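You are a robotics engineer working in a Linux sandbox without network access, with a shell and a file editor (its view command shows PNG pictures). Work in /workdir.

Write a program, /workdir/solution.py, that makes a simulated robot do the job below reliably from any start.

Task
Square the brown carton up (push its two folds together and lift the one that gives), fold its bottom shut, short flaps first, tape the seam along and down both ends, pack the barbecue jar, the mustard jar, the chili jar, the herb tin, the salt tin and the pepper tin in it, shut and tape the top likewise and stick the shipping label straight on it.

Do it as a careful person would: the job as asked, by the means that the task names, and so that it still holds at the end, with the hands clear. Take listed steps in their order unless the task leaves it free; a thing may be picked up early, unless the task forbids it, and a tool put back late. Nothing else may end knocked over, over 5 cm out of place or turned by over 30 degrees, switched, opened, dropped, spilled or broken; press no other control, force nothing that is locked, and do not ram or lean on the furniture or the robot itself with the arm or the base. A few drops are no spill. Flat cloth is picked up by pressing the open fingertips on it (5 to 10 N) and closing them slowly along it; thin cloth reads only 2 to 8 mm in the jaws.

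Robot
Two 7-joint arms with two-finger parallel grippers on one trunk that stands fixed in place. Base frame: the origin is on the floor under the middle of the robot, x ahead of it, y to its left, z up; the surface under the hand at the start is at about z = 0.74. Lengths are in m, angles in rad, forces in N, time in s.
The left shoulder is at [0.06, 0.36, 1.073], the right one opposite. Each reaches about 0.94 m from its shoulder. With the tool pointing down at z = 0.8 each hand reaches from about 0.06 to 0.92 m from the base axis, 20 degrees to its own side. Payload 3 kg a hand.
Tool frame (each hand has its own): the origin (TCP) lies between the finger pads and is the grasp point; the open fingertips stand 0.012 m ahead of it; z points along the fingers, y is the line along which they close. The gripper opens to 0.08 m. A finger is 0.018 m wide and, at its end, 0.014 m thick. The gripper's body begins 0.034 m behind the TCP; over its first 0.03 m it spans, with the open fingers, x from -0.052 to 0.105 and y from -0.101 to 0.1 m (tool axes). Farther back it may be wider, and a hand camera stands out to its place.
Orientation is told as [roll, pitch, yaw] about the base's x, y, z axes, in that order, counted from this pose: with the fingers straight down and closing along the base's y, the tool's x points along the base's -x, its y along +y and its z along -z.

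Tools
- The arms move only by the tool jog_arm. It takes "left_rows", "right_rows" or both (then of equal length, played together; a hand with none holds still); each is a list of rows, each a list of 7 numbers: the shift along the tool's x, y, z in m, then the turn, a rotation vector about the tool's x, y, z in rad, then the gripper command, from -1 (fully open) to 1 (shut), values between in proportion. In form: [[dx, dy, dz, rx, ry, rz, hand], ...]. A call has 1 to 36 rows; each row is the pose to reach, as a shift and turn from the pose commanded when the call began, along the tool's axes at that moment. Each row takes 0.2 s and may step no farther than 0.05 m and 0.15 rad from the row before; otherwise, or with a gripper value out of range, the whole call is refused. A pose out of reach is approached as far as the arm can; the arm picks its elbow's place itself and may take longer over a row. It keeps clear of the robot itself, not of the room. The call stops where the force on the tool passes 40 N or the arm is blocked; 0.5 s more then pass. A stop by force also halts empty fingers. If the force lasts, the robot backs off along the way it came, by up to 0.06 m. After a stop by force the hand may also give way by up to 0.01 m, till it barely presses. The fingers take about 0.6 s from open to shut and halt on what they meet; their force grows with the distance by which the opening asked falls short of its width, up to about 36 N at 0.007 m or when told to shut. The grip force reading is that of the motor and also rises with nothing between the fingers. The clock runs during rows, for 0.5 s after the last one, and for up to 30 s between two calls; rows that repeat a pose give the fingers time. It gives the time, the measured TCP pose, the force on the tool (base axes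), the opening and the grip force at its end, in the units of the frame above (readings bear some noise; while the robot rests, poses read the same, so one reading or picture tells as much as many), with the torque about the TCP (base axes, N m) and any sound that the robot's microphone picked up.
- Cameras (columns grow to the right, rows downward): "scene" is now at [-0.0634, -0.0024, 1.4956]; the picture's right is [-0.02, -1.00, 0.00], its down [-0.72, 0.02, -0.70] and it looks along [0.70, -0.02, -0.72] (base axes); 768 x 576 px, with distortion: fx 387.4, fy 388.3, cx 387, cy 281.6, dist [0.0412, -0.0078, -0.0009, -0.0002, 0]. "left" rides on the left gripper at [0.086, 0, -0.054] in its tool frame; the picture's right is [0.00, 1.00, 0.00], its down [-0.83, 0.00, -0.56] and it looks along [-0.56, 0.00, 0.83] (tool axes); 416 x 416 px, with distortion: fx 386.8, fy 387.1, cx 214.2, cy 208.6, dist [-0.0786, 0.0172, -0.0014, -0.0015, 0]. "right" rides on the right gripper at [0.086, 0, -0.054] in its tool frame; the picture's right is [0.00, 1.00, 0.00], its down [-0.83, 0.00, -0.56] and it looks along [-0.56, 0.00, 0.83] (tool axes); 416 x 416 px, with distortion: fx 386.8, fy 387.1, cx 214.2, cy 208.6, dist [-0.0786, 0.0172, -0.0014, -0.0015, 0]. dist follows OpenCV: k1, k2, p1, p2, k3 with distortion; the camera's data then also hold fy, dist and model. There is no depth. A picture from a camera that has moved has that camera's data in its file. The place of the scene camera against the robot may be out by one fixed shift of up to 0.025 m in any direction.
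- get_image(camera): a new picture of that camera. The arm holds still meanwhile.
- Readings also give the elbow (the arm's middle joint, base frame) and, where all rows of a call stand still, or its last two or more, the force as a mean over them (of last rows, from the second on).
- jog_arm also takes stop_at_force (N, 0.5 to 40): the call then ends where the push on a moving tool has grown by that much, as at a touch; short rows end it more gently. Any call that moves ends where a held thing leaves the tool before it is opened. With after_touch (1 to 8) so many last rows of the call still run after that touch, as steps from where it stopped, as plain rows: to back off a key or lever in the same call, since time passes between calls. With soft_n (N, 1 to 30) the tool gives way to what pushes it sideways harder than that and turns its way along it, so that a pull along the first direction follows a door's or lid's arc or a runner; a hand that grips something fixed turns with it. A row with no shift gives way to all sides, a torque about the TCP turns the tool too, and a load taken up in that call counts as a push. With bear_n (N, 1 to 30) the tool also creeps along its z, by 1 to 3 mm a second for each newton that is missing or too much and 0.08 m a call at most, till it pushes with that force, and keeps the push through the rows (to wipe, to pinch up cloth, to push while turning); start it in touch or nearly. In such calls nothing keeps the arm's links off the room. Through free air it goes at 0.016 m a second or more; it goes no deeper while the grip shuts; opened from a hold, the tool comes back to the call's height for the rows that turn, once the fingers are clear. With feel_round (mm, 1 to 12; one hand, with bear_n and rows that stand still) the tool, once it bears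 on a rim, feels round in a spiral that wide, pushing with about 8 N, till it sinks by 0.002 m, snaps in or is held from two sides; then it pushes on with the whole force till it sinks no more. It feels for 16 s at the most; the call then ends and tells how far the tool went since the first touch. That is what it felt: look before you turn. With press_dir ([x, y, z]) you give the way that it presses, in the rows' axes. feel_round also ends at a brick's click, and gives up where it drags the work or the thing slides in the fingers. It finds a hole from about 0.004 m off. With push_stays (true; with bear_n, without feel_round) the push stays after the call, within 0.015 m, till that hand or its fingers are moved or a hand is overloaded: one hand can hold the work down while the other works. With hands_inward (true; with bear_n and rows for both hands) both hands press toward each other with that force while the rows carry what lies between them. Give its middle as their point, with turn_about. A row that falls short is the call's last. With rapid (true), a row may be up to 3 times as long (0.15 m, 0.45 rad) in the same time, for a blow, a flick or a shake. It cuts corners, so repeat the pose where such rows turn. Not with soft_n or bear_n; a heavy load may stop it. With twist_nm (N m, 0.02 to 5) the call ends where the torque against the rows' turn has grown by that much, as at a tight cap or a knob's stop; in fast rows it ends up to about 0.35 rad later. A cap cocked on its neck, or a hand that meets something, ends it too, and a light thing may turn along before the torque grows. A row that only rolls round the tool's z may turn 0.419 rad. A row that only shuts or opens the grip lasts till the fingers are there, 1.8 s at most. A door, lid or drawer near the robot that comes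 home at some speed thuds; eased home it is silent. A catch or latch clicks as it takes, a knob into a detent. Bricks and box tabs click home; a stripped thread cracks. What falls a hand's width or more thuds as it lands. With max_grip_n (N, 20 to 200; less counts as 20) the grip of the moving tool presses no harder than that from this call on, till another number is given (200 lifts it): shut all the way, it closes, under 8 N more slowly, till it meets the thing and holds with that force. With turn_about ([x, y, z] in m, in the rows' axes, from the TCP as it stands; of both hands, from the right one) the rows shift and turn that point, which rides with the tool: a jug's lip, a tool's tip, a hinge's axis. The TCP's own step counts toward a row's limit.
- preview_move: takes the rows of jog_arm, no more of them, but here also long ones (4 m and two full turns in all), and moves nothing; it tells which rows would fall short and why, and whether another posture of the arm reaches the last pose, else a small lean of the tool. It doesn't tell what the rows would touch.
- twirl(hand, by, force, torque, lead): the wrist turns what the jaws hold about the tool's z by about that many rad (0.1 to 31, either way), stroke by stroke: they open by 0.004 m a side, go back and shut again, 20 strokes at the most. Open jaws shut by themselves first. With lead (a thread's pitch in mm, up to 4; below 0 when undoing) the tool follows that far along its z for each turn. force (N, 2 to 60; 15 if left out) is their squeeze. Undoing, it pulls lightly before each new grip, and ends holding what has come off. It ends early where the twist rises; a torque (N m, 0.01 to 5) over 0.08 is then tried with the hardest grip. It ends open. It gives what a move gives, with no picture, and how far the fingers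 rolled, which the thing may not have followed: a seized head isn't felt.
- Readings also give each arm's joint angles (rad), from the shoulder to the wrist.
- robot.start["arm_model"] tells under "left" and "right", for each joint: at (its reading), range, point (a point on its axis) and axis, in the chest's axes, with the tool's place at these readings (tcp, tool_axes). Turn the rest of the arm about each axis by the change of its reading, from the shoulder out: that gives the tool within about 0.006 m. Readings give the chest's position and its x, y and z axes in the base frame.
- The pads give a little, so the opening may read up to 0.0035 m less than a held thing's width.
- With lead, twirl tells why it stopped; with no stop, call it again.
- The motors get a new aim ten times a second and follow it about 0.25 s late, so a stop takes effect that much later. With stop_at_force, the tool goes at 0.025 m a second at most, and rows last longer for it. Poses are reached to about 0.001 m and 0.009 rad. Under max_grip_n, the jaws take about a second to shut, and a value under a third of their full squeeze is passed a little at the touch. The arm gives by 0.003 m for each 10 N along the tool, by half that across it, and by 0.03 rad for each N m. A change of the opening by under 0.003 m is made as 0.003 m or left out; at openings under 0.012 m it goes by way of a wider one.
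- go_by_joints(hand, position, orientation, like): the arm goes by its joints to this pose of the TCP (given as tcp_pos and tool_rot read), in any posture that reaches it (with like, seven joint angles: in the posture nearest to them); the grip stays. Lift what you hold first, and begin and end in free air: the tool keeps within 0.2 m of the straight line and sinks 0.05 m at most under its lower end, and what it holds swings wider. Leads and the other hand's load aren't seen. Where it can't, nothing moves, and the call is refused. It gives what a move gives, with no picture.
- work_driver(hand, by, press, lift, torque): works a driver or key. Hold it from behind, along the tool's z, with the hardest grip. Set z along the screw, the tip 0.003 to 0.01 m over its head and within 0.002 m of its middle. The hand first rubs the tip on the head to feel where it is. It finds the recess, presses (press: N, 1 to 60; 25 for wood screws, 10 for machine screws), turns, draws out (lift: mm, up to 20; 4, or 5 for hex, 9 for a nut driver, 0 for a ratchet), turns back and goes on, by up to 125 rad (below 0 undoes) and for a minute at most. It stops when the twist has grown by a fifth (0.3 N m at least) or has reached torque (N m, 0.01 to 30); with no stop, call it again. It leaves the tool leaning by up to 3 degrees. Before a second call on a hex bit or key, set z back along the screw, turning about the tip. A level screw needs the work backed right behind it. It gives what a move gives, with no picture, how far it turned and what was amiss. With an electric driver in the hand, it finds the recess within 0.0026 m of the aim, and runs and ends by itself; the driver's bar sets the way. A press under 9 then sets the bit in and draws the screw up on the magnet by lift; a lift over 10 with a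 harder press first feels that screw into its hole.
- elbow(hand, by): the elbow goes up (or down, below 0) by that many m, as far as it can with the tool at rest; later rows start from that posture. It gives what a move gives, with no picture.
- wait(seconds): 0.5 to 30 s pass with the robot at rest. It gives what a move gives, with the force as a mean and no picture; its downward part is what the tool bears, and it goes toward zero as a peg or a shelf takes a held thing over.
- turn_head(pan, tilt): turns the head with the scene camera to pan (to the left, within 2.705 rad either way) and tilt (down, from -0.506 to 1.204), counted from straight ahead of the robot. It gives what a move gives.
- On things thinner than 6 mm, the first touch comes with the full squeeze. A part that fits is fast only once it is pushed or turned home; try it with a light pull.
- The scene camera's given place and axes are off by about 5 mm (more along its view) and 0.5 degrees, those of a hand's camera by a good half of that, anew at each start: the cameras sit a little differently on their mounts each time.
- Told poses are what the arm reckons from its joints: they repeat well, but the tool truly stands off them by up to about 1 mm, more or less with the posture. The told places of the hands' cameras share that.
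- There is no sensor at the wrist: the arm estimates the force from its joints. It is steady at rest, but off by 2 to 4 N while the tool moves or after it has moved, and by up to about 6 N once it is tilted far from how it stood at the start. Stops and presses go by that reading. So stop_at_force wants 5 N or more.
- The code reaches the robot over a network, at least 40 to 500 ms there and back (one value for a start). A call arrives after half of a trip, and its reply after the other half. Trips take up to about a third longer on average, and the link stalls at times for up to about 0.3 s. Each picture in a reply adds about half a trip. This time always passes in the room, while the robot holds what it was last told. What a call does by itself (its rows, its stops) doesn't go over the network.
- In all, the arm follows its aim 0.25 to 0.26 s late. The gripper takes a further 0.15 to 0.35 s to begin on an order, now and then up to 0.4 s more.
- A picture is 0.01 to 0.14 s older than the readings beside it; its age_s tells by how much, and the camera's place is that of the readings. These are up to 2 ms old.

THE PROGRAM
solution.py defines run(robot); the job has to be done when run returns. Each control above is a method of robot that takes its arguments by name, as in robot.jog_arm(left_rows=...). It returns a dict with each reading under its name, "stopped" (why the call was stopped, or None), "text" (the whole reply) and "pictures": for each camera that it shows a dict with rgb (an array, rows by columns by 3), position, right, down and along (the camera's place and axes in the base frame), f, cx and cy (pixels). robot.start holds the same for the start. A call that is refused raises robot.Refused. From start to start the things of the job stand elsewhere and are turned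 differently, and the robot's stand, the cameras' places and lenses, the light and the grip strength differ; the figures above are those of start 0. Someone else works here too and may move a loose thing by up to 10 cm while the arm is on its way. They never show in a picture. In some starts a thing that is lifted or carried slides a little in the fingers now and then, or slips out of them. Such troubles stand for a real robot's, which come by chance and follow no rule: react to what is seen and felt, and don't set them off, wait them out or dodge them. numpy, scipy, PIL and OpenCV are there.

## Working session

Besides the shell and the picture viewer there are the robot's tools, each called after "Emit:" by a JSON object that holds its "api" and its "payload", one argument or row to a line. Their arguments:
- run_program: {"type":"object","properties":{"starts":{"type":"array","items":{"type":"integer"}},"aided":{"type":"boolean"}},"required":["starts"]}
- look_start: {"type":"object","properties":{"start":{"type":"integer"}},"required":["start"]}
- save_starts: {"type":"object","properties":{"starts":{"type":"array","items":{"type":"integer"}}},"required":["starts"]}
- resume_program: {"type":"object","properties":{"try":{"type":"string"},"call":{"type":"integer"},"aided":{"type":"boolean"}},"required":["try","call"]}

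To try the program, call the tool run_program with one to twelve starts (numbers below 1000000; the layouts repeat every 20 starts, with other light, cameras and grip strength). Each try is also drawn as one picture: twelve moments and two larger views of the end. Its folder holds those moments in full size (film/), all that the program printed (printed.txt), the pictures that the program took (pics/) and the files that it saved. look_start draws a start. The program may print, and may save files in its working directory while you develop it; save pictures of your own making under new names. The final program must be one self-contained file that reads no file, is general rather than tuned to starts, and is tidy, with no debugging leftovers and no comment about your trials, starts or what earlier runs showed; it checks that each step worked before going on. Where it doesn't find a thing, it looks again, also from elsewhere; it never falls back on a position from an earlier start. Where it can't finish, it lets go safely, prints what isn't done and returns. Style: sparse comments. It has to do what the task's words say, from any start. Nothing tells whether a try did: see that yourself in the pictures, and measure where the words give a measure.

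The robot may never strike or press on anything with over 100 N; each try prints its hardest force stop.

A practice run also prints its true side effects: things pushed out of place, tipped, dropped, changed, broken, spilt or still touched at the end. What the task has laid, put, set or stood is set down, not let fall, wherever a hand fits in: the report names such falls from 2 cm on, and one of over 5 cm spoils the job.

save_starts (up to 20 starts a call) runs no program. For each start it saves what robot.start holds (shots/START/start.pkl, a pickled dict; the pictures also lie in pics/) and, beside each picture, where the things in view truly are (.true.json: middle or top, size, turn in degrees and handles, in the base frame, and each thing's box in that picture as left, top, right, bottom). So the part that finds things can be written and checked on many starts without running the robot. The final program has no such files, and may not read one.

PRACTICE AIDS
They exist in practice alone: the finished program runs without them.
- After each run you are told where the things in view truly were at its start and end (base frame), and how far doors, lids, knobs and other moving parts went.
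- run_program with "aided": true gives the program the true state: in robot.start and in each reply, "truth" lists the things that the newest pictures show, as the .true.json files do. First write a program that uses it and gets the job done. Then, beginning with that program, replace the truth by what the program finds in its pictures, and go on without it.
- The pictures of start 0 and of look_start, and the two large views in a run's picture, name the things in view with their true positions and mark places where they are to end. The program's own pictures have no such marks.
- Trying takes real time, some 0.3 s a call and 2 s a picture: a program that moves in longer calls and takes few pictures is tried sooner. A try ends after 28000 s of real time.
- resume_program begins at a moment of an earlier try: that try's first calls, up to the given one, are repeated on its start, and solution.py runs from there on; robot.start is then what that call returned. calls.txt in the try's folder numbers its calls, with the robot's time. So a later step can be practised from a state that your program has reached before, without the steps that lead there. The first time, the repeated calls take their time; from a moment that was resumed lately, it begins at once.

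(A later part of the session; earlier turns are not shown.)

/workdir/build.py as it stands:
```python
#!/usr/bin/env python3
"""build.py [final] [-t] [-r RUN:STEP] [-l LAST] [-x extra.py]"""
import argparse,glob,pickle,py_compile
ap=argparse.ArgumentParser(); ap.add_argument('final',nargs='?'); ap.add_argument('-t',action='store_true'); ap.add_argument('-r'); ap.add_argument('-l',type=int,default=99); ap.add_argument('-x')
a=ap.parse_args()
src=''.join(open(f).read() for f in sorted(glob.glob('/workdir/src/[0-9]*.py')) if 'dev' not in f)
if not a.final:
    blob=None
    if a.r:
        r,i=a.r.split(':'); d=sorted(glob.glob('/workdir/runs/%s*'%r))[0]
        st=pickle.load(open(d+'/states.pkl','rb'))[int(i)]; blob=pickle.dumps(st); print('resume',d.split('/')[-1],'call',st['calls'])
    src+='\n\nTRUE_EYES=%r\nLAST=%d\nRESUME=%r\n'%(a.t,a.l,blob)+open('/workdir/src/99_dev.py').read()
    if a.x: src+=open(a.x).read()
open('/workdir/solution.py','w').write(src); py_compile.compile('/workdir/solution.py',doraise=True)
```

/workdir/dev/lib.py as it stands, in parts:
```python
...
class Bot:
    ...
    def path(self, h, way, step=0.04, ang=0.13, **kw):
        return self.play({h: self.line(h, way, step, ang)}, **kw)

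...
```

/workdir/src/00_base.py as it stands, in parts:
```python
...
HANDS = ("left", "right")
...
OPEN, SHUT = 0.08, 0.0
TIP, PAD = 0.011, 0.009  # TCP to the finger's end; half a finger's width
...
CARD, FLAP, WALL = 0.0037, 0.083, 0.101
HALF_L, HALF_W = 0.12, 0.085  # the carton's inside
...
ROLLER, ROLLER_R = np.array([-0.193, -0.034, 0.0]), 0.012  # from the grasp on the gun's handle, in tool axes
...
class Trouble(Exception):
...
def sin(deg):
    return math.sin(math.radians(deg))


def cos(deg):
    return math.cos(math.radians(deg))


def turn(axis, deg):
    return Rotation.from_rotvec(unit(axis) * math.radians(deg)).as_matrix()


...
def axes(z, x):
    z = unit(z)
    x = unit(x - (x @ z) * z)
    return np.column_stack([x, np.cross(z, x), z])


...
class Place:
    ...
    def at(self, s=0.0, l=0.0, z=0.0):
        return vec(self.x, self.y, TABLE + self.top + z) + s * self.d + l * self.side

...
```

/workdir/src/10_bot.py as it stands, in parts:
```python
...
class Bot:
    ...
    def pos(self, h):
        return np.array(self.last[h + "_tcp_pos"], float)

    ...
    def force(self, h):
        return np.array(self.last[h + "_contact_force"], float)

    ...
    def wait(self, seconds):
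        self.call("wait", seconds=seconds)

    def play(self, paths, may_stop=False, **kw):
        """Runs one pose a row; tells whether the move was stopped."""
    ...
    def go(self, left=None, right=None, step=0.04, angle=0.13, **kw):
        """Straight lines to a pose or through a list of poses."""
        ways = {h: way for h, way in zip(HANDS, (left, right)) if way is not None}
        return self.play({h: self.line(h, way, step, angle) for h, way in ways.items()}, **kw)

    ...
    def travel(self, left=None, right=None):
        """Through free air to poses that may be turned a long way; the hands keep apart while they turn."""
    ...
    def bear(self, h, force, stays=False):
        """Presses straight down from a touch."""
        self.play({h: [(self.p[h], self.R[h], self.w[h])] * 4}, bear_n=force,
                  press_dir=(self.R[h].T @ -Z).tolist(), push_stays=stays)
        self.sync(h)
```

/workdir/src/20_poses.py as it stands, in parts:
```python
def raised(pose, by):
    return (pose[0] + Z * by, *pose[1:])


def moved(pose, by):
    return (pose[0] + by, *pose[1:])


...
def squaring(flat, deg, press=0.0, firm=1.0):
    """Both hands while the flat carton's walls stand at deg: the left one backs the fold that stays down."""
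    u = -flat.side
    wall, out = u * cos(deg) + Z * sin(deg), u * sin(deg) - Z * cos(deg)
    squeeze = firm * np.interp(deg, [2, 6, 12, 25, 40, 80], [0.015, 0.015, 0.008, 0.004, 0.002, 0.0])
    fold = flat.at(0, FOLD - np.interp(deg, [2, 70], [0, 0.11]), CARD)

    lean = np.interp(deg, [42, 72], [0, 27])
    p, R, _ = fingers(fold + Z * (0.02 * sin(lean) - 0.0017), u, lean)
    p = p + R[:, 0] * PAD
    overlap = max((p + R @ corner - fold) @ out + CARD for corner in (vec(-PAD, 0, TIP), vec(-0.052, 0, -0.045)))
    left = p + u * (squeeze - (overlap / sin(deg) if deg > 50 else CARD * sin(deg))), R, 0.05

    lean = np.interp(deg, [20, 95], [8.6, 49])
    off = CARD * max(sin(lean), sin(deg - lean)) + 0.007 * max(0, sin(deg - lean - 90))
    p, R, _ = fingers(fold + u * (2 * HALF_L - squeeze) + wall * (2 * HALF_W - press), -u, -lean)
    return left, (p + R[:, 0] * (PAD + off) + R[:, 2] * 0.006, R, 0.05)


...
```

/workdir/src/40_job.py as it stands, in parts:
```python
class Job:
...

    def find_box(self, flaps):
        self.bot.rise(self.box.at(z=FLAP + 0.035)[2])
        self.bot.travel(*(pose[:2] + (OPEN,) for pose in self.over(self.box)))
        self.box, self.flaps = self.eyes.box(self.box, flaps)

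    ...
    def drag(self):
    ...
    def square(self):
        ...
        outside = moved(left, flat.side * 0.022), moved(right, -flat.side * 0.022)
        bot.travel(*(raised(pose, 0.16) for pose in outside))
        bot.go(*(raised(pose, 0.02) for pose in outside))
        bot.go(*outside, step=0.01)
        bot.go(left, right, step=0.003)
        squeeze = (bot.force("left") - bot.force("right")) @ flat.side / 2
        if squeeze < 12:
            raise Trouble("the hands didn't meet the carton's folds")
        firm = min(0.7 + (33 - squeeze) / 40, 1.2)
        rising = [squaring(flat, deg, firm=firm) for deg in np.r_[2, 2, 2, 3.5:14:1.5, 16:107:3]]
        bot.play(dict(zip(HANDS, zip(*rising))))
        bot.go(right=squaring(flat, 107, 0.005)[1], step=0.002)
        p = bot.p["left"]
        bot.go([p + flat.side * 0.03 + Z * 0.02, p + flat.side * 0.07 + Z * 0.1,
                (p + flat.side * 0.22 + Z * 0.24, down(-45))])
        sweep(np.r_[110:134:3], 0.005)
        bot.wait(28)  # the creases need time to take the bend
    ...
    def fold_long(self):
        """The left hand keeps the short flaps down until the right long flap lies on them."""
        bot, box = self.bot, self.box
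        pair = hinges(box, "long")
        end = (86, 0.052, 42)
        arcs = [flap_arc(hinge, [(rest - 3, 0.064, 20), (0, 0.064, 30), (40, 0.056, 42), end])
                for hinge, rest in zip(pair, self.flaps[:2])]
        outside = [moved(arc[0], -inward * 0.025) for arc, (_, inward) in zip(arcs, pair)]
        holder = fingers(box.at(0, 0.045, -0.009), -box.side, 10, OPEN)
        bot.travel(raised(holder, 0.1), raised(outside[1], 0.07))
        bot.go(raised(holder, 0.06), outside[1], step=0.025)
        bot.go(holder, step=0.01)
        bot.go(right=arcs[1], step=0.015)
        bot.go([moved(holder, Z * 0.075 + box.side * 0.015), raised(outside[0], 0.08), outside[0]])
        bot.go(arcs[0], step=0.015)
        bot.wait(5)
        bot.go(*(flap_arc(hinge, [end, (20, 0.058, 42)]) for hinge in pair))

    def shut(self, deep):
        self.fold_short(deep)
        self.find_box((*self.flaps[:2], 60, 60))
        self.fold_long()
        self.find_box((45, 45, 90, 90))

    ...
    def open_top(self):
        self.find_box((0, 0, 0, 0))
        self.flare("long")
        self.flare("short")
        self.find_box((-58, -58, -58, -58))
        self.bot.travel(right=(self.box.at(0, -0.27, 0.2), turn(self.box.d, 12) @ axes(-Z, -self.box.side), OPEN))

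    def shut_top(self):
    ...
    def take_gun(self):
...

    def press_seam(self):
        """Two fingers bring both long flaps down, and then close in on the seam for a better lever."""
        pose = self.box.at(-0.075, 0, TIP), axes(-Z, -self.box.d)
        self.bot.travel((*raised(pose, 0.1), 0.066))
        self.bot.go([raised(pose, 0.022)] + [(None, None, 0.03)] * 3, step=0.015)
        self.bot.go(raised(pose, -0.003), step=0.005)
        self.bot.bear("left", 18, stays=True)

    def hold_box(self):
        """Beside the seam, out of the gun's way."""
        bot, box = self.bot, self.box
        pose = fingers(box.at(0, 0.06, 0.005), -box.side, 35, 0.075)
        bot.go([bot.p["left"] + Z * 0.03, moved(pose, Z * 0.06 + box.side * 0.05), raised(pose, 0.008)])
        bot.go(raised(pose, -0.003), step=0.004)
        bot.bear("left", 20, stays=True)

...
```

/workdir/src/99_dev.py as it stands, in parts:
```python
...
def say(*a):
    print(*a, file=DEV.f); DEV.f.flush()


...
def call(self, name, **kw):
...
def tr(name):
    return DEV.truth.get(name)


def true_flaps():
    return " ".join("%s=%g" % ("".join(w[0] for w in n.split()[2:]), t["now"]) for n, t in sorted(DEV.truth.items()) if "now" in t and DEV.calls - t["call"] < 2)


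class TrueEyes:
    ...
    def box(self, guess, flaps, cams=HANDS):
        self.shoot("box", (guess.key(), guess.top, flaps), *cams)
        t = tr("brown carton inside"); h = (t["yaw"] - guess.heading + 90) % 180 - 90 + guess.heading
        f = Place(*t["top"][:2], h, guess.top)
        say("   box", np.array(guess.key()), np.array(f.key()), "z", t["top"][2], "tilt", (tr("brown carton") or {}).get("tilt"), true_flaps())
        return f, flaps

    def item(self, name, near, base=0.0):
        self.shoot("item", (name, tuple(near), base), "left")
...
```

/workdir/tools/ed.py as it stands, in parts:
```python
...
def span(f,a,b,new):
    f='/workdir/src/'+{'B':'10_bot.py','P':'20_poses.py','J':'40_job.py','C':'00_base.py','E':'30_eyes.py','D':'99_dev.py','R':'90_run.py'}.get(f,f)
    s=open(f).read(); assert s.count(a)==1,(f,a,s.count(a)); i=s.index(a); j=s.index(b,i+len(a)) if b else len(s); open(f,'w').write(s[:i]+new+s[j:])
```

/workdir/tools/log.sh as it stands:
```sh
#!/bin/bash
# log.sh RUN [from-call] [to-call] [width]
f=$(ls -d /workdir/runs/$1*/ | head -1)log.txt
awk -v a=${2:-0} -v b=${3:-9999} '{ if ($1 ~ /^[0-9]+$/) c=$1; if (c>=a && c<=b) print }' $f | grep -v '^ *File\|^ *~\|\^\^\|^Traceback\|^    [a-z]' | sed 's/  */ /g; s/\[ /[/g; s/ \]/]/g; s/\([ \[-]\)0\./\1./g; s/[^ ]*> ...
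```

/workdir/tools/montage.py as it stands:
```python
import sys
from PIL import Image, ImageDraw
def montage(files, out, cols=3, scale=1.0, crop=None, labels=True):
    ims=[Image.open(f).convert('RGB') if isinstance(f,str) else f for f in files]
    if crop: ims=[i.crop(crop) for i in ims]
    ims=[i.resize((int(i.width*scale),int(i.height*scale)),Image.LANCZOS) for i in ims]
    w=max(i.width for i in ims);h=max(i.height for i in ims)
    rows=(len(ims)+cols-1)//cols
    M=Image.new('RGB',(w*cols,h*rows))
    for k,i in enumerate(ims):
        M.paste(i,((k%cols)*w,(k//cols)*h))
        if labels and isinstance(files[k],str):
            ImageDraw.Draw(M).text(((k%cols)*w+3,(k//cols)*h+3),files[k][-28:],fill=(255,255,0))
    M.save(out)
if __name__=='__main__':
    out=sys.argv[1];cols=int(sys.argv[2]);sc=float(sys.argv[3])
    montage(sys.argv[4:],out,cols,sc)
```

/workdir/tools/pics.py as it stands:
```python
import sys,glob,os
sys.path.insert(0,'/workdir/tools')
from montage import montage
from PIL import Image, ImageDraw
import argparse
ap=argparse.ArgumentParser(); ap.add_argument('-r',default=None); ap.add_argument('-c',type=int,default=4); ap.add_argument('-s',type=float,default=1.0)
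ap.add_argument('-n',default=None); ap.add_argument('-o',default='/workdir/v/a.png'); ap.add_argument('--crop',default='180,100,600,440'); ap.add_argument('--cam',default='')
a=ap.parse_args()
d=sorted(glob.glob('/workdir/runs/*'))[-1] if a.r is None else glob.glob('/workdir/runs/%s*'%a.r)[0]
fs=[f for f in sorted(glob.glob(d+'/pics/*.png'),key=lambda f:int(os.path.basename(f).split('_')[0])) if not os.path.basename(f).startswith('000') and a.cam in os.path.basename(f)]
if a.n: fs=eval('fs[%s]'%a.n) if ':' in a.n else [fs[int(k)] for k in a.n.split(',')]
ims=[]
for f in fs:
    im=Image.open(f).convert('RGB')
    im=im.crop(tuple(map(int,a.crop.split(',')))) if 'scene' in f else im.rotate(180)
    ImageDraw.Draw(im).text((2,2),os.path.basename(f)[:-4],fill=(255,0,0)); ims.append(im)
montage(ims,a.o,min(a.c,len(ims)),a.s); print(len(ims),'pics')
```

```bash
cd /workdir; tools/log.sh 043_start11 70 72 250; tools/log.sh 043_start0 127 165 200 | grep -v "^ *1[0-9]* [0-9.]* \(take_gun\|find_box\)"; python3 tools/pics.py -r 043_start0 -n=-4: ; 
```

```text
 70 126.4 square:606 | l [.459 .133 .753] F[2 -2 0] w0.0499 q[.6 .5 -.1 2.5 .1 .2 -1.1] | r [.458 -.317 .755] F[0 0 2] w0.0499 q[. .4 . 2.6 -.7 .2 -.8]
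 71 128.9 square:607 | l [.459 .121 .753] F[1 28 6] w0.0499 q[.6 .5 -.1 2.5 .1 .2 -1.1] | r [.457 -.305 .756] F[0 -29 4] w0.0499 q[. .4 . 2.6 -.7 .2 -.8]
 72 132.2 square:613 | l [.459 .102 .753] F[-1 4 2] w0.0499 q[.7 .5 -.1 2.4 .1 .2 -1.1] | r [.458 -.321 .794] F[0 -5 2] w0.0499 q[-.1 .2 .1 2.7 -.6 .3 -.9] >> stopped in row 13 (left hand): the force on the tool passed its limit at 40 N (the readings
<run_path>.Trouble: a move fell short (stopped in row 13 (left hand): the force on the tool passed its limit at 40 N (the readings are from after the stop); the commanded pose is now the measured one)

 127 277.2 fold_long:713 | l [.551 .092 1.032] F[0 0 -1] w0.0795 q[.1 . .3 2.2 .2 .8 -.9] | r [.627 -.206 1.023] F[-1 1 -2] w0.0000 q[-. .2 .2 2. .4 1.1 -1.9]
 128 278.1 fold_long:713 | l [.55 .054 1.032] F[0 2 -1] w0.0795 q[.2 .1 .4 2.1 .1 .8 -.8] | r [.628 -.17 1.023] F[-2 0 -2] w0.0000 q[. .2 .2 1.9 .3 1.1 -1.8]
 129 280.1 fold_long:714 | l [.551 .054 .992] F[1 0 -1] w0.0795 q[.2 .1 .4 2.2 .1 .7 -.8] | r [.628 -.171 .953] F[-2 1 -2] w0.0000 q[. .3 .2 2. .4 .9 -1.9]
 130 282.0 fold_long:715 | l [.551 .054 .933] F[-1 0 4] w0.0795 q[.2 .2 .4 2.2 .1 .6 -.8]
 131 288.2 fold_long:716 | r [.58 -.029 .95] F[-2 -1 5] w0.0000 q[. .4 .4 2. .8 .9 -2.]
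 132 290.7 fold_long:717 | l [.504 .19 .952] F[0 1 -1] w0.0000 q[.1 -.1 .2 2.6 .6 .5 -1.4]
 133 297.0 fold_long:718 | l [.552 .049 .949] F[-1 2 6] w0.0000 q[.2 .2 .3 2.3 1.4 .4 -1.9]
 134 302.6 fold_long:719 | l [.552 .049 .949] F[-2 2 5] w0.0000 q[.2 .2 .3 2.3 1.4 .4 -1.9] | r [.58 -.03 .949] F[-1 -1 3] w0.0000 q[. .4 .4 2. .8 .9 -2.]
 135 305.7 fold_long:720 | l [.54 .086 .991] F[0 -1 -1] w0.0000 q[.2 . .3 2.4 1.3 .5 -1.8] | r [.592 -.067 .991] F[-1 -1 -2] w0.0000 q[-. .3 .4 2. .7 1. -2.]
 box [.566 .01 19.] [.574 .012 18.] z .921 tilt 90 bbf=39.1 bw=92.2 fbf=37.3 lbf=88.6 lw=87.8 rbf=88.6 rw=87.8
=== 5 tape the bottom (after call 141)
 gun [.521 -.328 .] [.521 -.328 .]
 149 327.1 press_seam:768 | l [.502 -.012 1.041] F[1 1 0] w0.0655 q[.1 .1 .6 2. -.1 1. 1.1]
 150 328.6 press_seam:768 | l [.502 -.011 1.041] F[0 0 0] w0.0655 q[.4 .1 .3 2. -. 1. 1.]
 151 329.4 press_seam:768 | l [.503 -.011 1.04] F[0 0 0] w0.0655 q[.4 .1 .3 2. -. 1. 1.]
 152 332.5 press_seam:769 | l [.504 -.011 .964] F[0 0 4] w0.0305 q[.5 .2 .2 2.1 -.1 .8 1.1]
 153 334.4 press_seam:770 | l [.505 -.015 .957] F[-5 0 35] w0.0315 q[.5 .2 .2 2.1 -.1 .8 1.]
 154 335.8 press_seam:771 | l [.505 -.014 .958] F[-3 0 20] w0.0315 q[.5 .2 .2 2.1 -.1 .8 1.]
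 held gun [-.053 .017 .001]
 156 339.9 tape:798 | r [.73 -.314 1.156] F[-3 0 -7] w0.0220 q[-.4 .8 .2 1. 1.3 2.1 1.1]
 157 342.7 tape:798 | r [.73 .064 1.154] F[-2 0 -5] w0.0220 q[.1 .9 .3 1. 1.3 1.5 1.2]
 158 344.6 tape:799 | r [.74 .066 1.067] F[-2 -2 -6] w0.0220 q[.1 1. .3 1. 1.3 1.5 1.2]
 159 346.1 tape:800 | r [.724 .061 1.067] F[0 0 -6] w0.0220 q[.1 .9 .3 1.1 1.3 1.5 1.1]
 160 348.7 tape:802 | r [.724 .061 1.122] F[0 0 -7] w0.0220 q[.1 .9 .3 1.1 1.3 1.5 1.2]
 161 351.0 tape:804 | r [.663 .043 1.135] F[1 2 -3] w0.0220 q[. .6 .4 1.5 1.4 1.5 .9]
 162 355.0 hold_box:777 | l [.548 .094 .972] F[1 1 2] w0.0752 q[.3 .1 .1 2.4 .9 .5 -1.6] >> stopped in row 16 (left hand): the force on the tool passed its limit at 40 N (the readings are from after t
<run_path>.Trouble: a move fell short (stopped in row 16 (left hand): the force on the tool passed its limit at 40 N (the readings are from after the stop); the commanded pose is now the measured one)

4 pics
```

View /workdir/runs/043_start0/film.png

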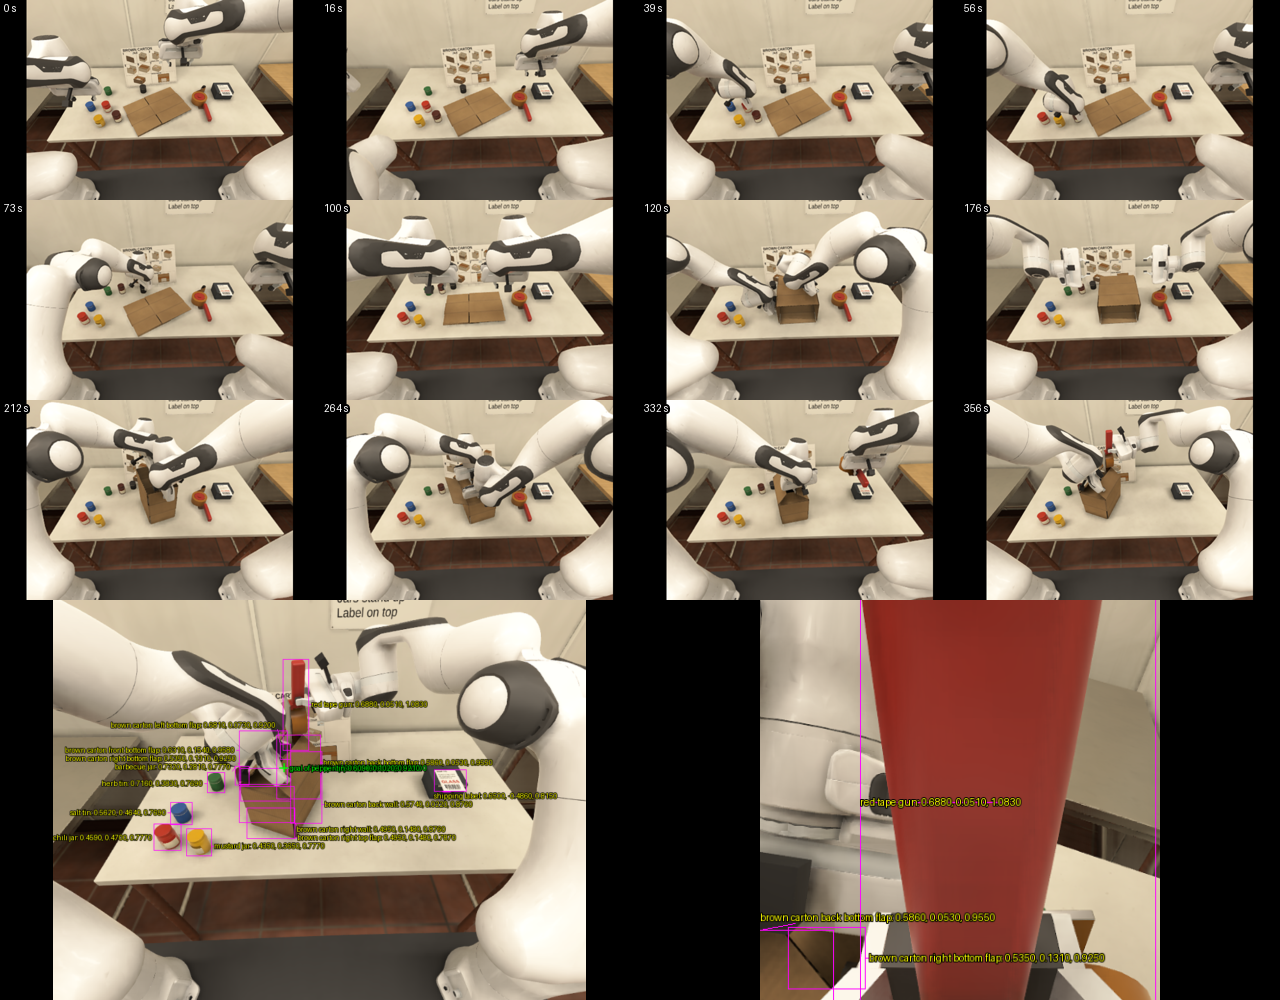

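```bash
cd /workdir; cat > /tmp/x1.py <<'E'

def peek(job, *cams):
    for c in cams or ("left",):
        job.bot.call("get_image", camera=c)
    say("   ", true_flaps(), tr("brown carton inside")["top"], tr("brown carton inside")["yaw"])
def tape(self):
    bot = self.bot
    for s, w in ((-0.075, 0.066), (0, 0.066)):
        pose = self.box.at(s, 0, TIP), axes(-Z, -self.box.d)
        bot.travel((*raised(pose, 0.1), w), (self.box.at(0, -0.25, 0.05), turn(self.box.d, 55) @ axes(-Z, -self.box.side), OPEN))
        for z in (0.05, 0.03, 0.02, 0.01, 0.005, 0.0, -0.004):
            if bot.go(raised(pose, z), step=0.008, may_stop=True): break
            peek(self, "right", "left")
        bot.go(raised(pose, 0.1))
    raise Trouble("done")
Job.tape = tape
E
./build.py -t -r 043_start0:5 -x /tmp/x1.py
```

```text
resume 043_start0 call 141
```

Emit:
{"api": "resume_program", "payload": {
  "try": "043_start0",
  "call": 141,
  "aided": true
}}

```text
start 0: the program ran to its end; ended at 347 s after 53 calls; force stops 0; side effects: none; picture: runs/044_start0/film.png
truly, at the start (base frame, m): brown carton middle [0.512, 0.084, 0.742], turned -61.0 degrees; barbecue jar middle [0.465, 0.264, 0.777], turned 22.0 degrees; brown carton inside top [0.473, 0.062, 0.828], turned -61.0 degrees; mustard jar middle [0.435, 0.365, 0.777], turned 168.0 degrees; chili jar middle [0.551, 0.35, 0.777], turned -133.0 degrees; herb tin middle [0.716, 0.383, 0.769], turned 56.0 degrees; salt tin middle [0.562, 0.464, 0.769], turned 70.0 degrees; pepper tin middle [0.732, 0.114, 0.769], turned 121.0 degrees; shipping label middle [0.65, -0.486, 0.815], turned -91.0 degrees; brown carton back bottom flap middle [0.511, -0.11, 0.752], turned to 0.0 degrees (shut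 90.0, open 0.0); brown carton left wall middle [0.496, 0.115, 0.749], turned to 2.0 degrees (shut 90.0, open 0.0); brown carton back wall middle [0.594, -0.065, 0.752], turned to 178.0 degrees (shut 90.0, open 0.0); brown carton left top flap middle [0.575, 0.158, 0.749], turned to 0.0 degrees (shut 90.0, open 0.0); brown carton left bottom flap middle [0.417, 0.072, 0.749], turned to 0.0 degrees (shut 90.0, open 0.0); red tape gun middle [0.575, -0.31, 0.769], turned 0.0 degrees; brown carton back top flap middle [0.676, -0.021, 0.752], turned to 0.0 degrees (shut 90.0, open 0.0)
truly, at the end (base frame, m): brown carton middle [0.531, 0.136, 0.876], turned -162.0 degrees; barbecue jar middle [0.732, 0.281, 0.777], turned 18.0 degrees; brown carton inside top [0.558, 0.054, 0.921], turned -162.0 degrees; mustard jar middle [0.435, 0.365, 0.777], turned 168.0 degrees; chili jar middle [0.459, 0.47, 0.777], turned -137.0 degrees; herb tin middle [0.716, 0.383, 0.769], turned 56.0 degrees; salt tin middle [0.562, 0.464, 0.769], turned 70.0 degrees; pepper tin middle [0.78, 0.199, 0.769], turned 116.0 degrees; shipping label middle [0.65, -0.486, 0.815], turned -91.0 degrees; brown carton back bottom flap middle [0.57, -0.005, 0.961], turned to 39.2 degrees (shut 90.0, open 0.0); brown carton front bottom flap middle [0.54, 0.109, 0.96], turned to 40.8 degrees (shut 90.0, open 0.0); brown carton left bottom flap middle [0.63, 0.078, 0.924], turned to 88.5 degrees (shut 90.0, open 0.0); brown carton right bottom flap middle [0.48, 0.028, 0.924], turned to 88.5 degrees (shut 90.0, open 0.0); brown carton back wall middle [0.579, -0.031, 0.876], turned to 92.0 degrees (shut 90.0, open 0.0); brown carton left wall middle [0.671, 0.09, 0.876], turned to 88.0 degrees (shut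 90.0, open 0.0); brown carton right wall middle [0.439, 0.016, 0.876], turned to 88.0 degrees (shut 90.0, open 0.0)
truly, parts that move: brown carton back bottom flap turns from 90 (shut) to 0 (open) degrees: 0 at the start, -109.5 to 84.2 on the way, 39.2 at the end; brown carton left wall turns from 90 (shut) to 0 (open) degrees: 2 at the start, 2 to 132.6 on the way, 88 at the end; brown carton back wall turns from 90 (shut) to 0 (open) degrees: 178 at the start, 47.4 to 178 on the way, 92 at the end; brown carton left top flap turns from 90 (shut) to 0 (open) degrees: 0 at the start, 0 to 0 on the way, -0 at the end; brown carton left bottom flap turns from 90 (shut) to 0 (open) degrees: 0 at the start, -0.3 to 108.2 on the way, 88.5 at the end; brown carton back top flap turns from 90 (shut) to 0 (open) degrees: 0 at the start, -1.5 to 1.1 on the way, -1.5 at the end; brown carton front bottom flap turns from 90 (shut) to 0 (open) degrees: 0 at the start, -110.6 to 88.9 on the way, 40.8 at the end; brown carton front top flap turns from 90 (shut) to 0 (open) degrees: 0 at the start, 0 to 1 on the way, 0.5 at the end
FAILED in tape the bottom Trouble('done')
```

```bash
cd /workdir; tools/log.sh 044 0 999 150 | sed 's/ q\[.*//'; python3 tools/pics.py -r 044 --cam right -n=0:8 -c 4
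```

```text
=== 5 tape the bottom (after call 141)
 142 314.3 tape:1055 | l [.502 .031 1.04] F[1 1 1] w0.0655
 143 315.8 tape:1055 | l [.502 .031 1.041] F[1 1 0] w0.0655
 144 316.8 tape:1055 | l [.503 -.011 1.041] F[0 0 -1] w0.0655
 145 318.9 tape:1057 | l [.503 -.011 .992] F[1 -1 4] w0.0655
 148 320.7 tape:1057 | l [.504 -.011 .972] F[0 -1 4] w0.0655
 151 322.3 tape:1057 | l [.504 -.011 .964] F[-2 -2 6] w0.0655
 154 323.9 tape:1057 | l [.504 -.012 .955] F[-1 -2 9] w0.0653
 157 325.2 tape:1057 | l [.504 -.012 .951] F[-1 -1 12] w0.0650
 160 326.6 tape:1057 | l [.504 -.011 .946] F[-1 -1 12] w0.0650
 163 328.0 tape:1057 | l [.504 -.011 .943] F[-2 0 12] w0.0650
 166 329.7 tape:1059 | l [.502 -.011 1.041] F[2 1 -1] w0.0655
 167 330.8 tape:1055 | l [.503 .032 1.041] F[1 0 -1] w0.0655
 168 331.9 tape:1055 | l [.575 .044 1.041] F[0 0 1] w0.0655
 169 332.9 tape:1055 | l [.574 .011 1.041] F[0 1 -1] w0.0655
 170 335.0 tape:1057 | l [.574 .011 .991] F[0 0 1] w0.0655
 173 336.8 tape:1057 | l [.574 .011 .972] F[0 -1 3] w0.0655
 176 338.4 tape:1057 | l [.574 .011 .963] F[1 -2 5] w0.0655
 179 339.9 tape:1057 | l [.574 .011 .954] F[1 -3 6] w0.0658
 182 341.3 tape:1057 | l [.575 .01 .951] F[1 -2 10] w0.0655
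 185 342.7 tape:1057 | l [.575 .01 .948] F[0 -2 14] w0.0655
 188 344.1 tape:1057 | l [.575 .01 .946] F[-1 -2 17] w0.0655
 191 345.8 tape:1059 | l [.574 .012 1.04] F[0 0 0] w0.0655
<run_path>.Trouble: done

8 pics
```

```bash
cd /workdir; sed -i 's/\\|^    \[a-z\]//' tools/log.sh; grep "bbf\|fbf" runs/044*/log.txt | cut -c1-150; grep -h " 14[2-4] " runs/044*/log.txt | sed 's/.*| r/r/' | cut -c1-200
```

```text
    bbf=39.3 bw=92.2 fbf=55.2 lbf=88.9 lw=87.8 rbf=88.6 rtf=0 rw=87.8 [0.569, 0.027, 0.925] -162.0
    bbf=41.5 bw=92.2 fbf=68.4 lbf=89.2 rbf=88.7 rtf=0 rw=87.8 [0.565, 0.035, 0.921] -164.0
    bbf=47.5 bw=92.2 fbf=74.9 lbf=89.4 rbf=88.8 rtf=0 rw=87.8 [0.565, 0.037, 0.921] -164.0
    bbf=57.7 bw=92.2 fbf=80.5 lbf=89.5 rbf=89 rtf=0 rw=87.8 [0.565, 0.038, 0.921] -164.0
    bbf=65.2 bw=92.2 fbf=83.3 lbf=89.6 rbf=89.1 rtf=0 rw=87.8 [0.565, 0.038, 0.921] -164.0
    bbf=76.7 bw=92.2 fbf=86.7 lbf=89.7 rbf=89.4 rtf=0 rw=87.8 [0.565, 0.037, 0.921] -164.0
    bbf=84.2 bw=92.2 fbf=88.9 lbf=89.7 rbf=89.6 rtf=0 rw=87.8 [0.565, 0.036, 0.921] -164.0
    bbf=39.2 bw=92.1 fbf=40.8 lbf=88.6 lw=87.9 rbf=88.5 rw=87.9 [0.566, 0.03, 0.921] -162.0
    bbf=42.2 bw=92.1 fbf=42.3 lbf=88.6 lw=87.9 rbf=88.6 rw=87.9 [0.564, 0.036, 0.921] -162.0
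    bbf=42.2 bw=92.1 fbf=51 lbf=88.8 lw=87.9 rbf=88.6 rw=87.9 [0.562, 0.044, 0.921] -162.0
    bbf=46 btf=-0.6 bw=92 fbf=46 lbf=88.7 lw=88 rbf=88.7 rw=88 [0.56, 0.05, 0.921] -162.0
    bbf=49.2 btf=-1.2 bw=92 fbf=49 lbf=88.8 lw=88 rw=88 [0.559, 0.051, 0.921] -162.0
    bbf=52.7 btf=-1.5 bw=92 fbf=51.4 lbf=88.8 lw=88 rw=88 [0.559, 0.051, 0.921] -162.0
    bbf=57.3 btf=-1.5 bw=92 fbf=53.2 lbf=88.9 lw=88 rw=88 [0.559, 0.051, 0.921] -162.0
    bbf=39.2 bw=92 fbf=40.8 lbf=88.5 lw=88 rbf=88.5 rw=88
r [ 0.651 -0.269 0.979] F[-2 0 -2] w0.0800 q[-0.3 0.5 0.3 1.7 0.7 1.4 -2.3]
 143 315.8 tape:1055                | l [0.502 0.031 1.041] F[1 1 0] w0.0655 q[ 0.4 0.  0.2 2.1 -0.  1.  1. ]
r [ 0.651 -0.225 0.979] F[-4 0 -3] w0.0800 q[-0.3 0.5 0.3 1.8 0.8 1.3 -2.2]
```

View /workdir/v/a.png

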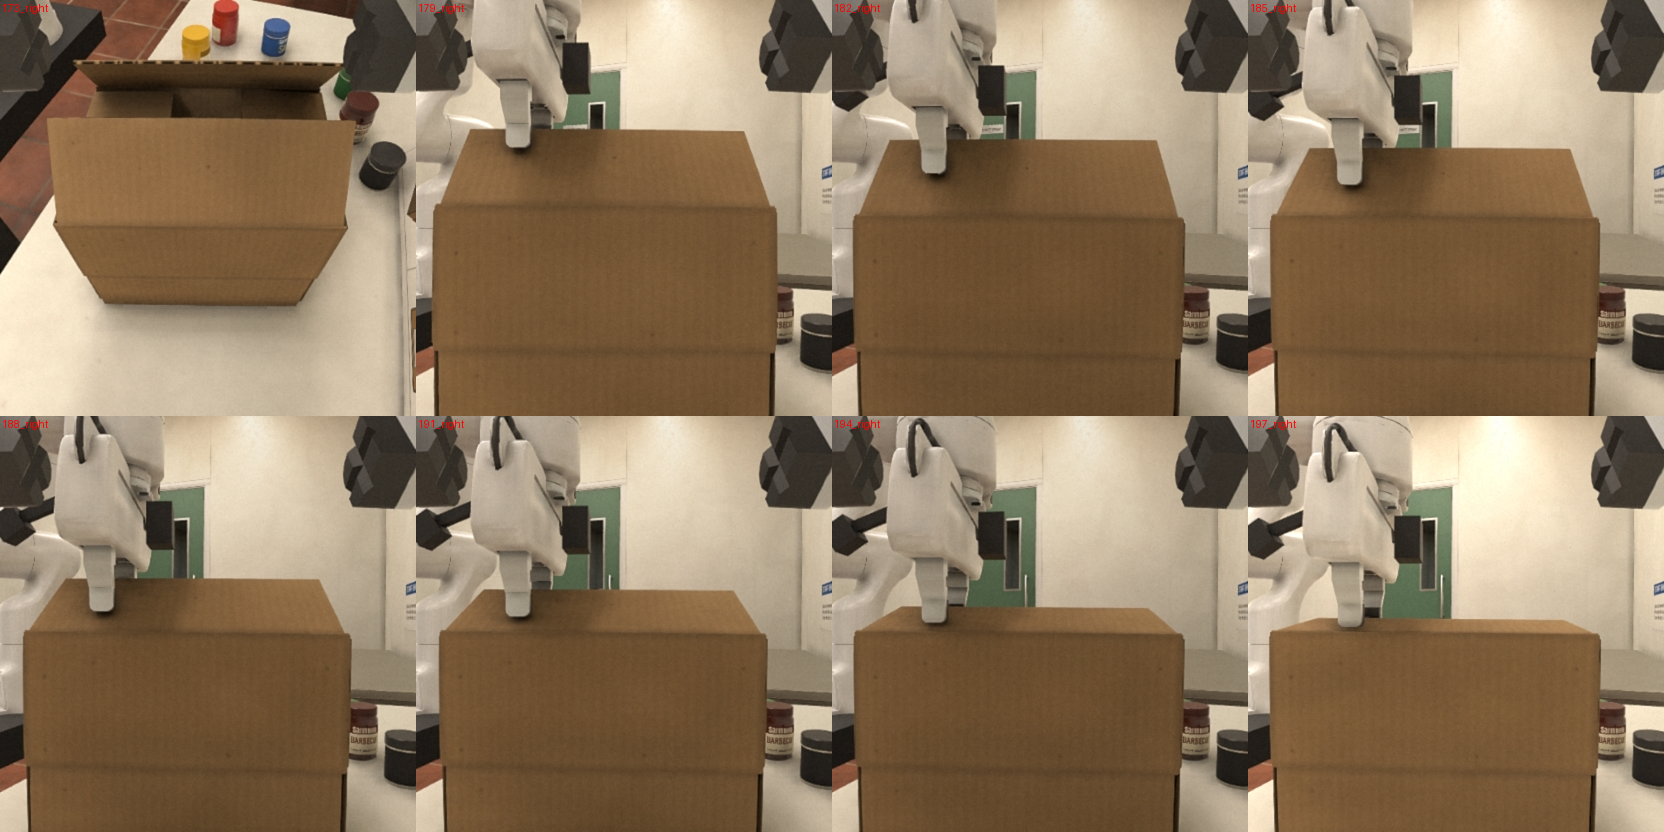

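```bash
cd /workdir; cat > /tmp/x1.py <<'E'

def square(self):
    bot = self.bot
    self.drag()
    flat = self.flat
    left, right = squaring(flat, 2, firm=0.7)
    outside = moved(left, flat.side * 0.022), moved(right, -flat.side * 0.022)
    bot.travel(*(raised(pose, 0.16) for pose in outside))
    bot.go(*(raised(pose, 0.02) for pose in outside))
    bot.go(*outside, step=0.01)
    bot.go(left, right, step=0.003)
    for deg in (3.5, 5, 6.5, 8, 9.5, 11, 12.5, 14, 16, 18, 20, 23, 26, 29, 32, 35):
        rising = [squaring(flat, deg, firm=0.65)]
        bot.play(dict(zip(HANDS, zip(*rising))))
        bot.call("get_image", camera="scene"); bot.call("get_image", camera="right")
        say("#", deg, bot.force("left").round(), bot.force("right").round(), (bot.pos("left") - bot.p["left"]).round(4), (bot.pos("right") - bot.p["right"]).round(4), (tr("brown carton left wall") or {}).get("now"), tr("brown carton inside")["top"])
    raise Trouble("done")
Job.square = square
E
./build.py -t -r 043_start11:2 -x /tmp/x1.py
```

```text
resume 043_start11 call 51
```

Emit:
{"api": "resume_program", "payload": {
  "try": "043_start11",
  "call": 51,
  "aided": true
}}

```text
start 11: the program ran to its end; ended at 130 s after 23 calls; force stops 2, the hardest at 40 N; side effects: none; picture: runs/045_start11/film.png
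truly, at the start (base frame, m): barbecue jar middle [0.346, 0.262, 0.777], turned 147.0 degrees; brown carton inside top [0.375, -0.048, 0.828], turned -75.0 degrees; mustard jar middle [0.427, 0.173, 0.777], turned 6.0 degrees; chili jar middle [0.569, 0.246, 0.777], turned 2.0 degrees; herb tin middle [0.301, 0.145, 0.769], turned 83.0 degrees; salt tin middle [0.552, 0.141, 0.769], turned -26.0 degrees; pepper tin middle [0.481, 0.309, 0.769], turned 132.0 degrees; shipping label middle [0.437, -0.573, 0.815], turned -99.0 degrees; brown carton back top flap middle [0.551, -0.178, 0.752], turned to 0.0 degrees (shut 90.0, open 0.0); brown carton back wall middle [0.461, -0.202, 0.752], turned to 178.0 degrees (shut 90.0, open 0.0); brown carton back bottom flap middle [0.37, -0.225, 0.752], turned to 0.0 degrees (shut 90.0, open 0.0); leaflet middle [0.781, -0.097, 0.873], turned -81.0 degrees; brown carton front top flap middle [0.509, -0.014, 0.742], turned to 0.0 degrees (shut 90.0, open 0.0); brown carton left top flap middle [0.496, 0.019, 0.749], turned to 0.0 degrees (shut 90.0, open 0.0); brown carton left wall middle [0.409, -0.003, 0.749], turned to 2.0 degrees (shut 90.0, open 0.0); brown carton front bottom flap middle [0.327, -0.061, 0.742], turned to 0.0 degrees (shut 90.0, open 0.0)
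truly, at the end (base frame, m): brown carton middle [0.457, -0.009, 0.742], turned -90.0 degrees; barbecue jar middle [0.346, 0.262, 0.777], turned 147.0 degrees; brown carton inside top [0.413, -0.009, 0.828], turned -90.0 degrees; mustard jar middle [0.409, 0.38, 0.777], turned 6.0 degrees; herb tin middle [0.51, 0.409, 0.769], turned 81.0 degrees; pepper tin middle [0.481, 0.309, 0.769], turned 132.0 degrees; shipping label middle [0.437, -0.573, 0.815], turned -99.0 degrees; brown carton right wall middle [0.457, -0.214, 0.745], turned to 2.0 degrees (shut 90.0, open 0.0); brown carton left wall middle [0.457, 0.026, 0.749], turned to 2.0 degrees (shut 90.0, open 0.0); brown carton right top flap middle [0.547, -0.214, 0.745], turned to -0.0 degrees (shut 90.0, open 0.0); brown carton back wall middle [0.457, -0.179, 0.752], turned to 178.0 degrees (shut 90.0, open 0.0); brown carton left bottom flap middle [0.367, 0.027, 0.749], turned to 0.0 degrees (shut 90.0, open 0.0); brown carton left top flap middle [0.547, 0.026, 0.749], turned to 0.0 degrees (shut 90.0, open 0.0); brown carton right bottom flap middle [0.367, -0.214, 0.745], turned to -0.0 degrees (shut 90.0, open 0.0); brown carton back top flap middle [0.551, -0.179, 0.752], turned to 0.0 degrees (shut 90.0, open 0.0); brown carton front bottom flap middle [0.363, -0.009, 0.742], turned to 0.1 degrees (shut 90.0, open 0.0)
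truly, parts that move: brown carton back top flap turns from 90 (shut) to 0 (open) degrees: 0 at the start, 0 to 0 on the way, 0 at the end; brown carton back wall turns from 90 (shut) to 0 (open) degrees: 178 at the start, 178 to 178 on the way, 178 at the end; brown carton back bottom flap turns from 90 (shut) to 0 (open) degrees: 0 at the start, 0 to 0 on the way, 0 at the end; brown carton front top flap turns from 90 (shut) to 0 (open) degrees: 0 at the start, 0 to 0 on the way, 0 at the end; brown carton left top flap turns from 90 (shut) to 0 (open) degrees: 0 at the start, 0 to 0 on the way, 0 at the end; brown carton left wall turns from 90 (shut) to 0 (open) degrees: 2 at the start, 2 to 2 on the way, 2 at the end; brown carton front bottom flap turns from 90 (shut) to 0 (open) degrees: 0 at the start, 0 to 0.1 on the way, 0.1 at the end; brown carton left bottom flap turns from 90 (shut) to 0 (open) degrees: 0 at the start, 0 to 0 on the way, 0 at the end
FAILED in square the carton up Trouble('a move fell short (stopped in row 4 (left hand): the force on the tool passed its limit at 40 N (the readings are from after the stop); the commanded pose is now the measured one)')
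```

```bash
cd /workdir; grep "^#" runs/045*/log.txt | sed 's/  */ /g'; grep -c . dev/sq.py; sed -n 1,40p dev/sq.py | cut -c1-190
```

```text
32
TABLE = 0.74
def tipped(u, lean, side):
    """side -1: left fold. lean > 0: hand leans outward. Returns R and the TCP's offset from the inner tip edge."""
    z = -Z * np.cos(lean) - side * u * np.sin(lean)
    R = axes(z, x=side * u)
    return R, -R[:, 2] * 0.011 + R[:, 0] * 0.009


def square_poses(L, u, deg, press=0.0):
    th = np.radians(deg)
    wall, out = u * np.cos(th) + Z * np.sin(th), u * np.sin(th) - Z * np.cos(th)
    give = np.interp(deg, [2, 6, 12, 25, 40, 80], [0.015, 0.015, 0.008, 0.004, 0.002, 0.0])
    lean = np.radians(np.interp(deg, [42, 72], [0, 27]))
    R, o = tipped(u, lean, -1)
    A = L + u * np.interp(deg, [2, 70], [0, 0.11]) + Z * 0.0037
    left = A + Z * (0.02 * np.sin(lean) - 0.0017) + o
    reach = max((left + R @ vec(*q) - A) @ out + 0.0037 for q in ((-0.009, 0, 0.011), (-0.052, 0, -0.045)))
    left = left + u * (give + (-reach / np.sin(th) if deg > 50 else -0.0037 * np.sin(th)))
    lam = np.radians(np.interp(deg, [20, 95], [8.6, 49]))
    R2, o2 = tipped(u, -lam, 1)
    n, up = u * np.cos(lam) + Z * np.sin(lam), -u * np.sin(lam) + Z * np.cos(lam)
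    off = 0.0037 * max(np.sin(lam), np.sin(th - lam)) + 0.007 * max(0, np.sin(th - lam - np.pi / 2))
    right = A + u * (0.24 - give) + wall * (0.17 - press) + n * off - up * 0.006 + o2
    return (left, R, 0.05), (right, R2, 0.05)


def open_up(b, L, u):
    l, r = square_poses(L, u, 2)
    pl, pr = l[0] - u * 0.023, r[0] + u * 0.023
    b.both([(pl + Z * 0.1, l[1], 0.05), (pl + Z * 0.02,)], [(pr + Z * 0.1, r[1], 0.05), (pr + Z * 0.02,)])
    b.both([(pl,)], [(pr,)], step=0.01)
    b.both([l], [r], step=0.003); b.show("squeeze")
    P = [square_poses(L, u, d) for d in list(np.arange(3.5, 14, 1.5)) + list(np.arange(16, 106.1, 3))]
    b.play({"left": [p[0] for p in P], "right": [p[1] for p in P]}); b.show("106"); b.state("106")
    b.path("right", [square_poses(L, u, 107, 0.005)[1]], step=0.002); b.show("press"); b.state("press")
    b.path("left", [(b.p["left"] - u * 0.04 + Z * 0.01,), (b.p["left"] - u * 0.1 + Z * 0.1,), (b.p["left"] - u * 0.25 + Z * 0.22, down(-0.8))]); b.show("left off"); b.state("left off")
```

```bash
cd /workdir; tools/log.sh 045 64 99 330 | tail -8; grep -h "square:\|drag" runs/04[23]_start[04]/log.txt | grep -v find_flat | sed 's/  */ /g; s/q\[[^]]*\]//g' | cut -c1-170 | awk '/F\[ ?-?[0-9]+ -?[0-9][0-9]/'
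```

```text
 71 128.4 square:1056 | l [.458 .125 .753] F[0 0 0] w0.0499 q[.6 .5 -.1 2.5 .1 .2 -1.1] | r [.459 -.311 .756] F[1 -1 2] w0.0499 q[. .4 . 2.6 -.8 .2 -.8] >> stopped in row 4 (left hand): the force on the tool passed its limit at 40 N (the readings are from after the stop); the commanded pose is now the measured one
 step()
 bot.go(left, right, step=0.003)
 return self.play({h: self.line(h, way, step, angle) for h, way in ways.items()}, **kw)
 raise Trouble("a move fell short (%s)" % (reply["stopped"] or "out of reach"))
<run_path>.Trouble: a move fell short (stopped in row 4 (left hand): the force on the tool passed its limit at 40 N (the readings are from after the stop); the commanded pose is now the measured one)

 bbf=0 btf=0 bw=178 fbf=0.1 ftf=0 lbf=0 ltf=0 lw=2 rbf=-0 rtf=-0 rw=2
 72 115.1 square:607 | l [0.558 0.243 0.754] F[-2 33 4] w0.0498  | r [ 0.574 -0.183 0.756] F[ 1 -33 5] w0.0500 
 68 99.6 square:607 | l [0.573 0.198 0.754] F[-4 30 4] w0.0507  | r [ 0.572 -0.228 0.756] F[ -3 -32 5] w0.0501 
 71 111.8 square:607 | l [0.558 0.242 0.753] F[-1 24 2] w0.0505  | r [ 0.573 -0.184 0.755] F[ -3 -24 4] w0.0500 
```

```bash
cd /workdir; python3 - <<'E'
import sys; sys.path.insert(0,'tools'); from ed import *
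sub('P','(0.02 * sin(lean) - 0.0017)','(0.017 * sin(lean))')
sub('P','+ R[:, 2] * 0.006, R, 0.05)','+ R[:, 2] * np.interp(deg, [2, 20], [0.0045, 0.006]), R, 0.05)')
sub('J','(33 - squeeze)','(32 - squeeze)')
span('J','    def press_seam(','    def hold_box','''    def press_seam(self):
        """Two fingers bring both long flaps down, closing with their arc so that they don't shove the box."""
        bot, box = self.bot, self.box
        rest = min(self.flaps[:2])
        r = float(np.clip((HALF_W + CARD * cos(rest) - 0.038) / sin(rest), 0.055, 0.072))
        arc = [(box.at(-0.07, 0, TIP + r * cos(deg) + CARD * (sin(deg) - 1)), axes(-Z, -box.d),
                2 * (HALF_W - r * sin(deg) + CARD * cos(deg))) for deg in np.linspace(rest, 93, 16)]
        bot.travel(raised(arc[0], 0.06))
        bot.go(raised(arc[0], 0.012), step=0.02)
        bot.go(arc[0], step=0.005)
        bot.play({"left": [(p, R, w) for (p, R, _), (_, _, w) in zip(arc, arc[1:] + arc[-1:])]})
        bot.bear("left", 16, stays=True)

''')
sub('J','''        bot, box = self.bot, self.box
        end, r = HALF_L + CARD, ROLLER_R
        self.take_gun()
        self.press_seam()
''','''        bot = self.bot
        end, r = HALF_L + CARD, ROLLER_R
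        bot.travel(right=self.beside(self.box))
        self.press_seam()
        self.box, _ = self.eyes.box(self.box, (90, 90, 90, 90), ["right"])
        box = self.box
        self.take_gun()
''')
sub('J','''        self.bot.travel(right=(self.box.at(0, -0.27, 0.2), turn(self.box.d, 12) @ axes(-Z, -self.box.side), OPEN))
''','''        self.bot.travel(right=self.beside(self.box))
''')
sub('J','''    def find_box(''','''    def beside(self, box):
        return box.at(0, -0.27, 0.2), turn(box.d, 12) @ axes(-Z, -box.side), OPEN

    def find_box(''')
sub('J','end = (86, 0.052, 42)','end = (90, 0.056, 42)')
sub('J','bot.wait(5)','bot.wait(25)')
sub('J','self.find_box((45, 45, 90, 90))','self.find_box((48, 48, 90, 90))')
sub('D','''        return f, flaps

''','''        if max(flaps[:2]) == 48:
            k = "bottom" if guess.top > 0.15 else "top"
            flaps = (*(tr("brown carton %s %s flap" % (n, k))["now"] for n in ("front", "back")), 90, 90)
        return f, flaps

''')
E
./build.py -t
```

```text
(no output)
```

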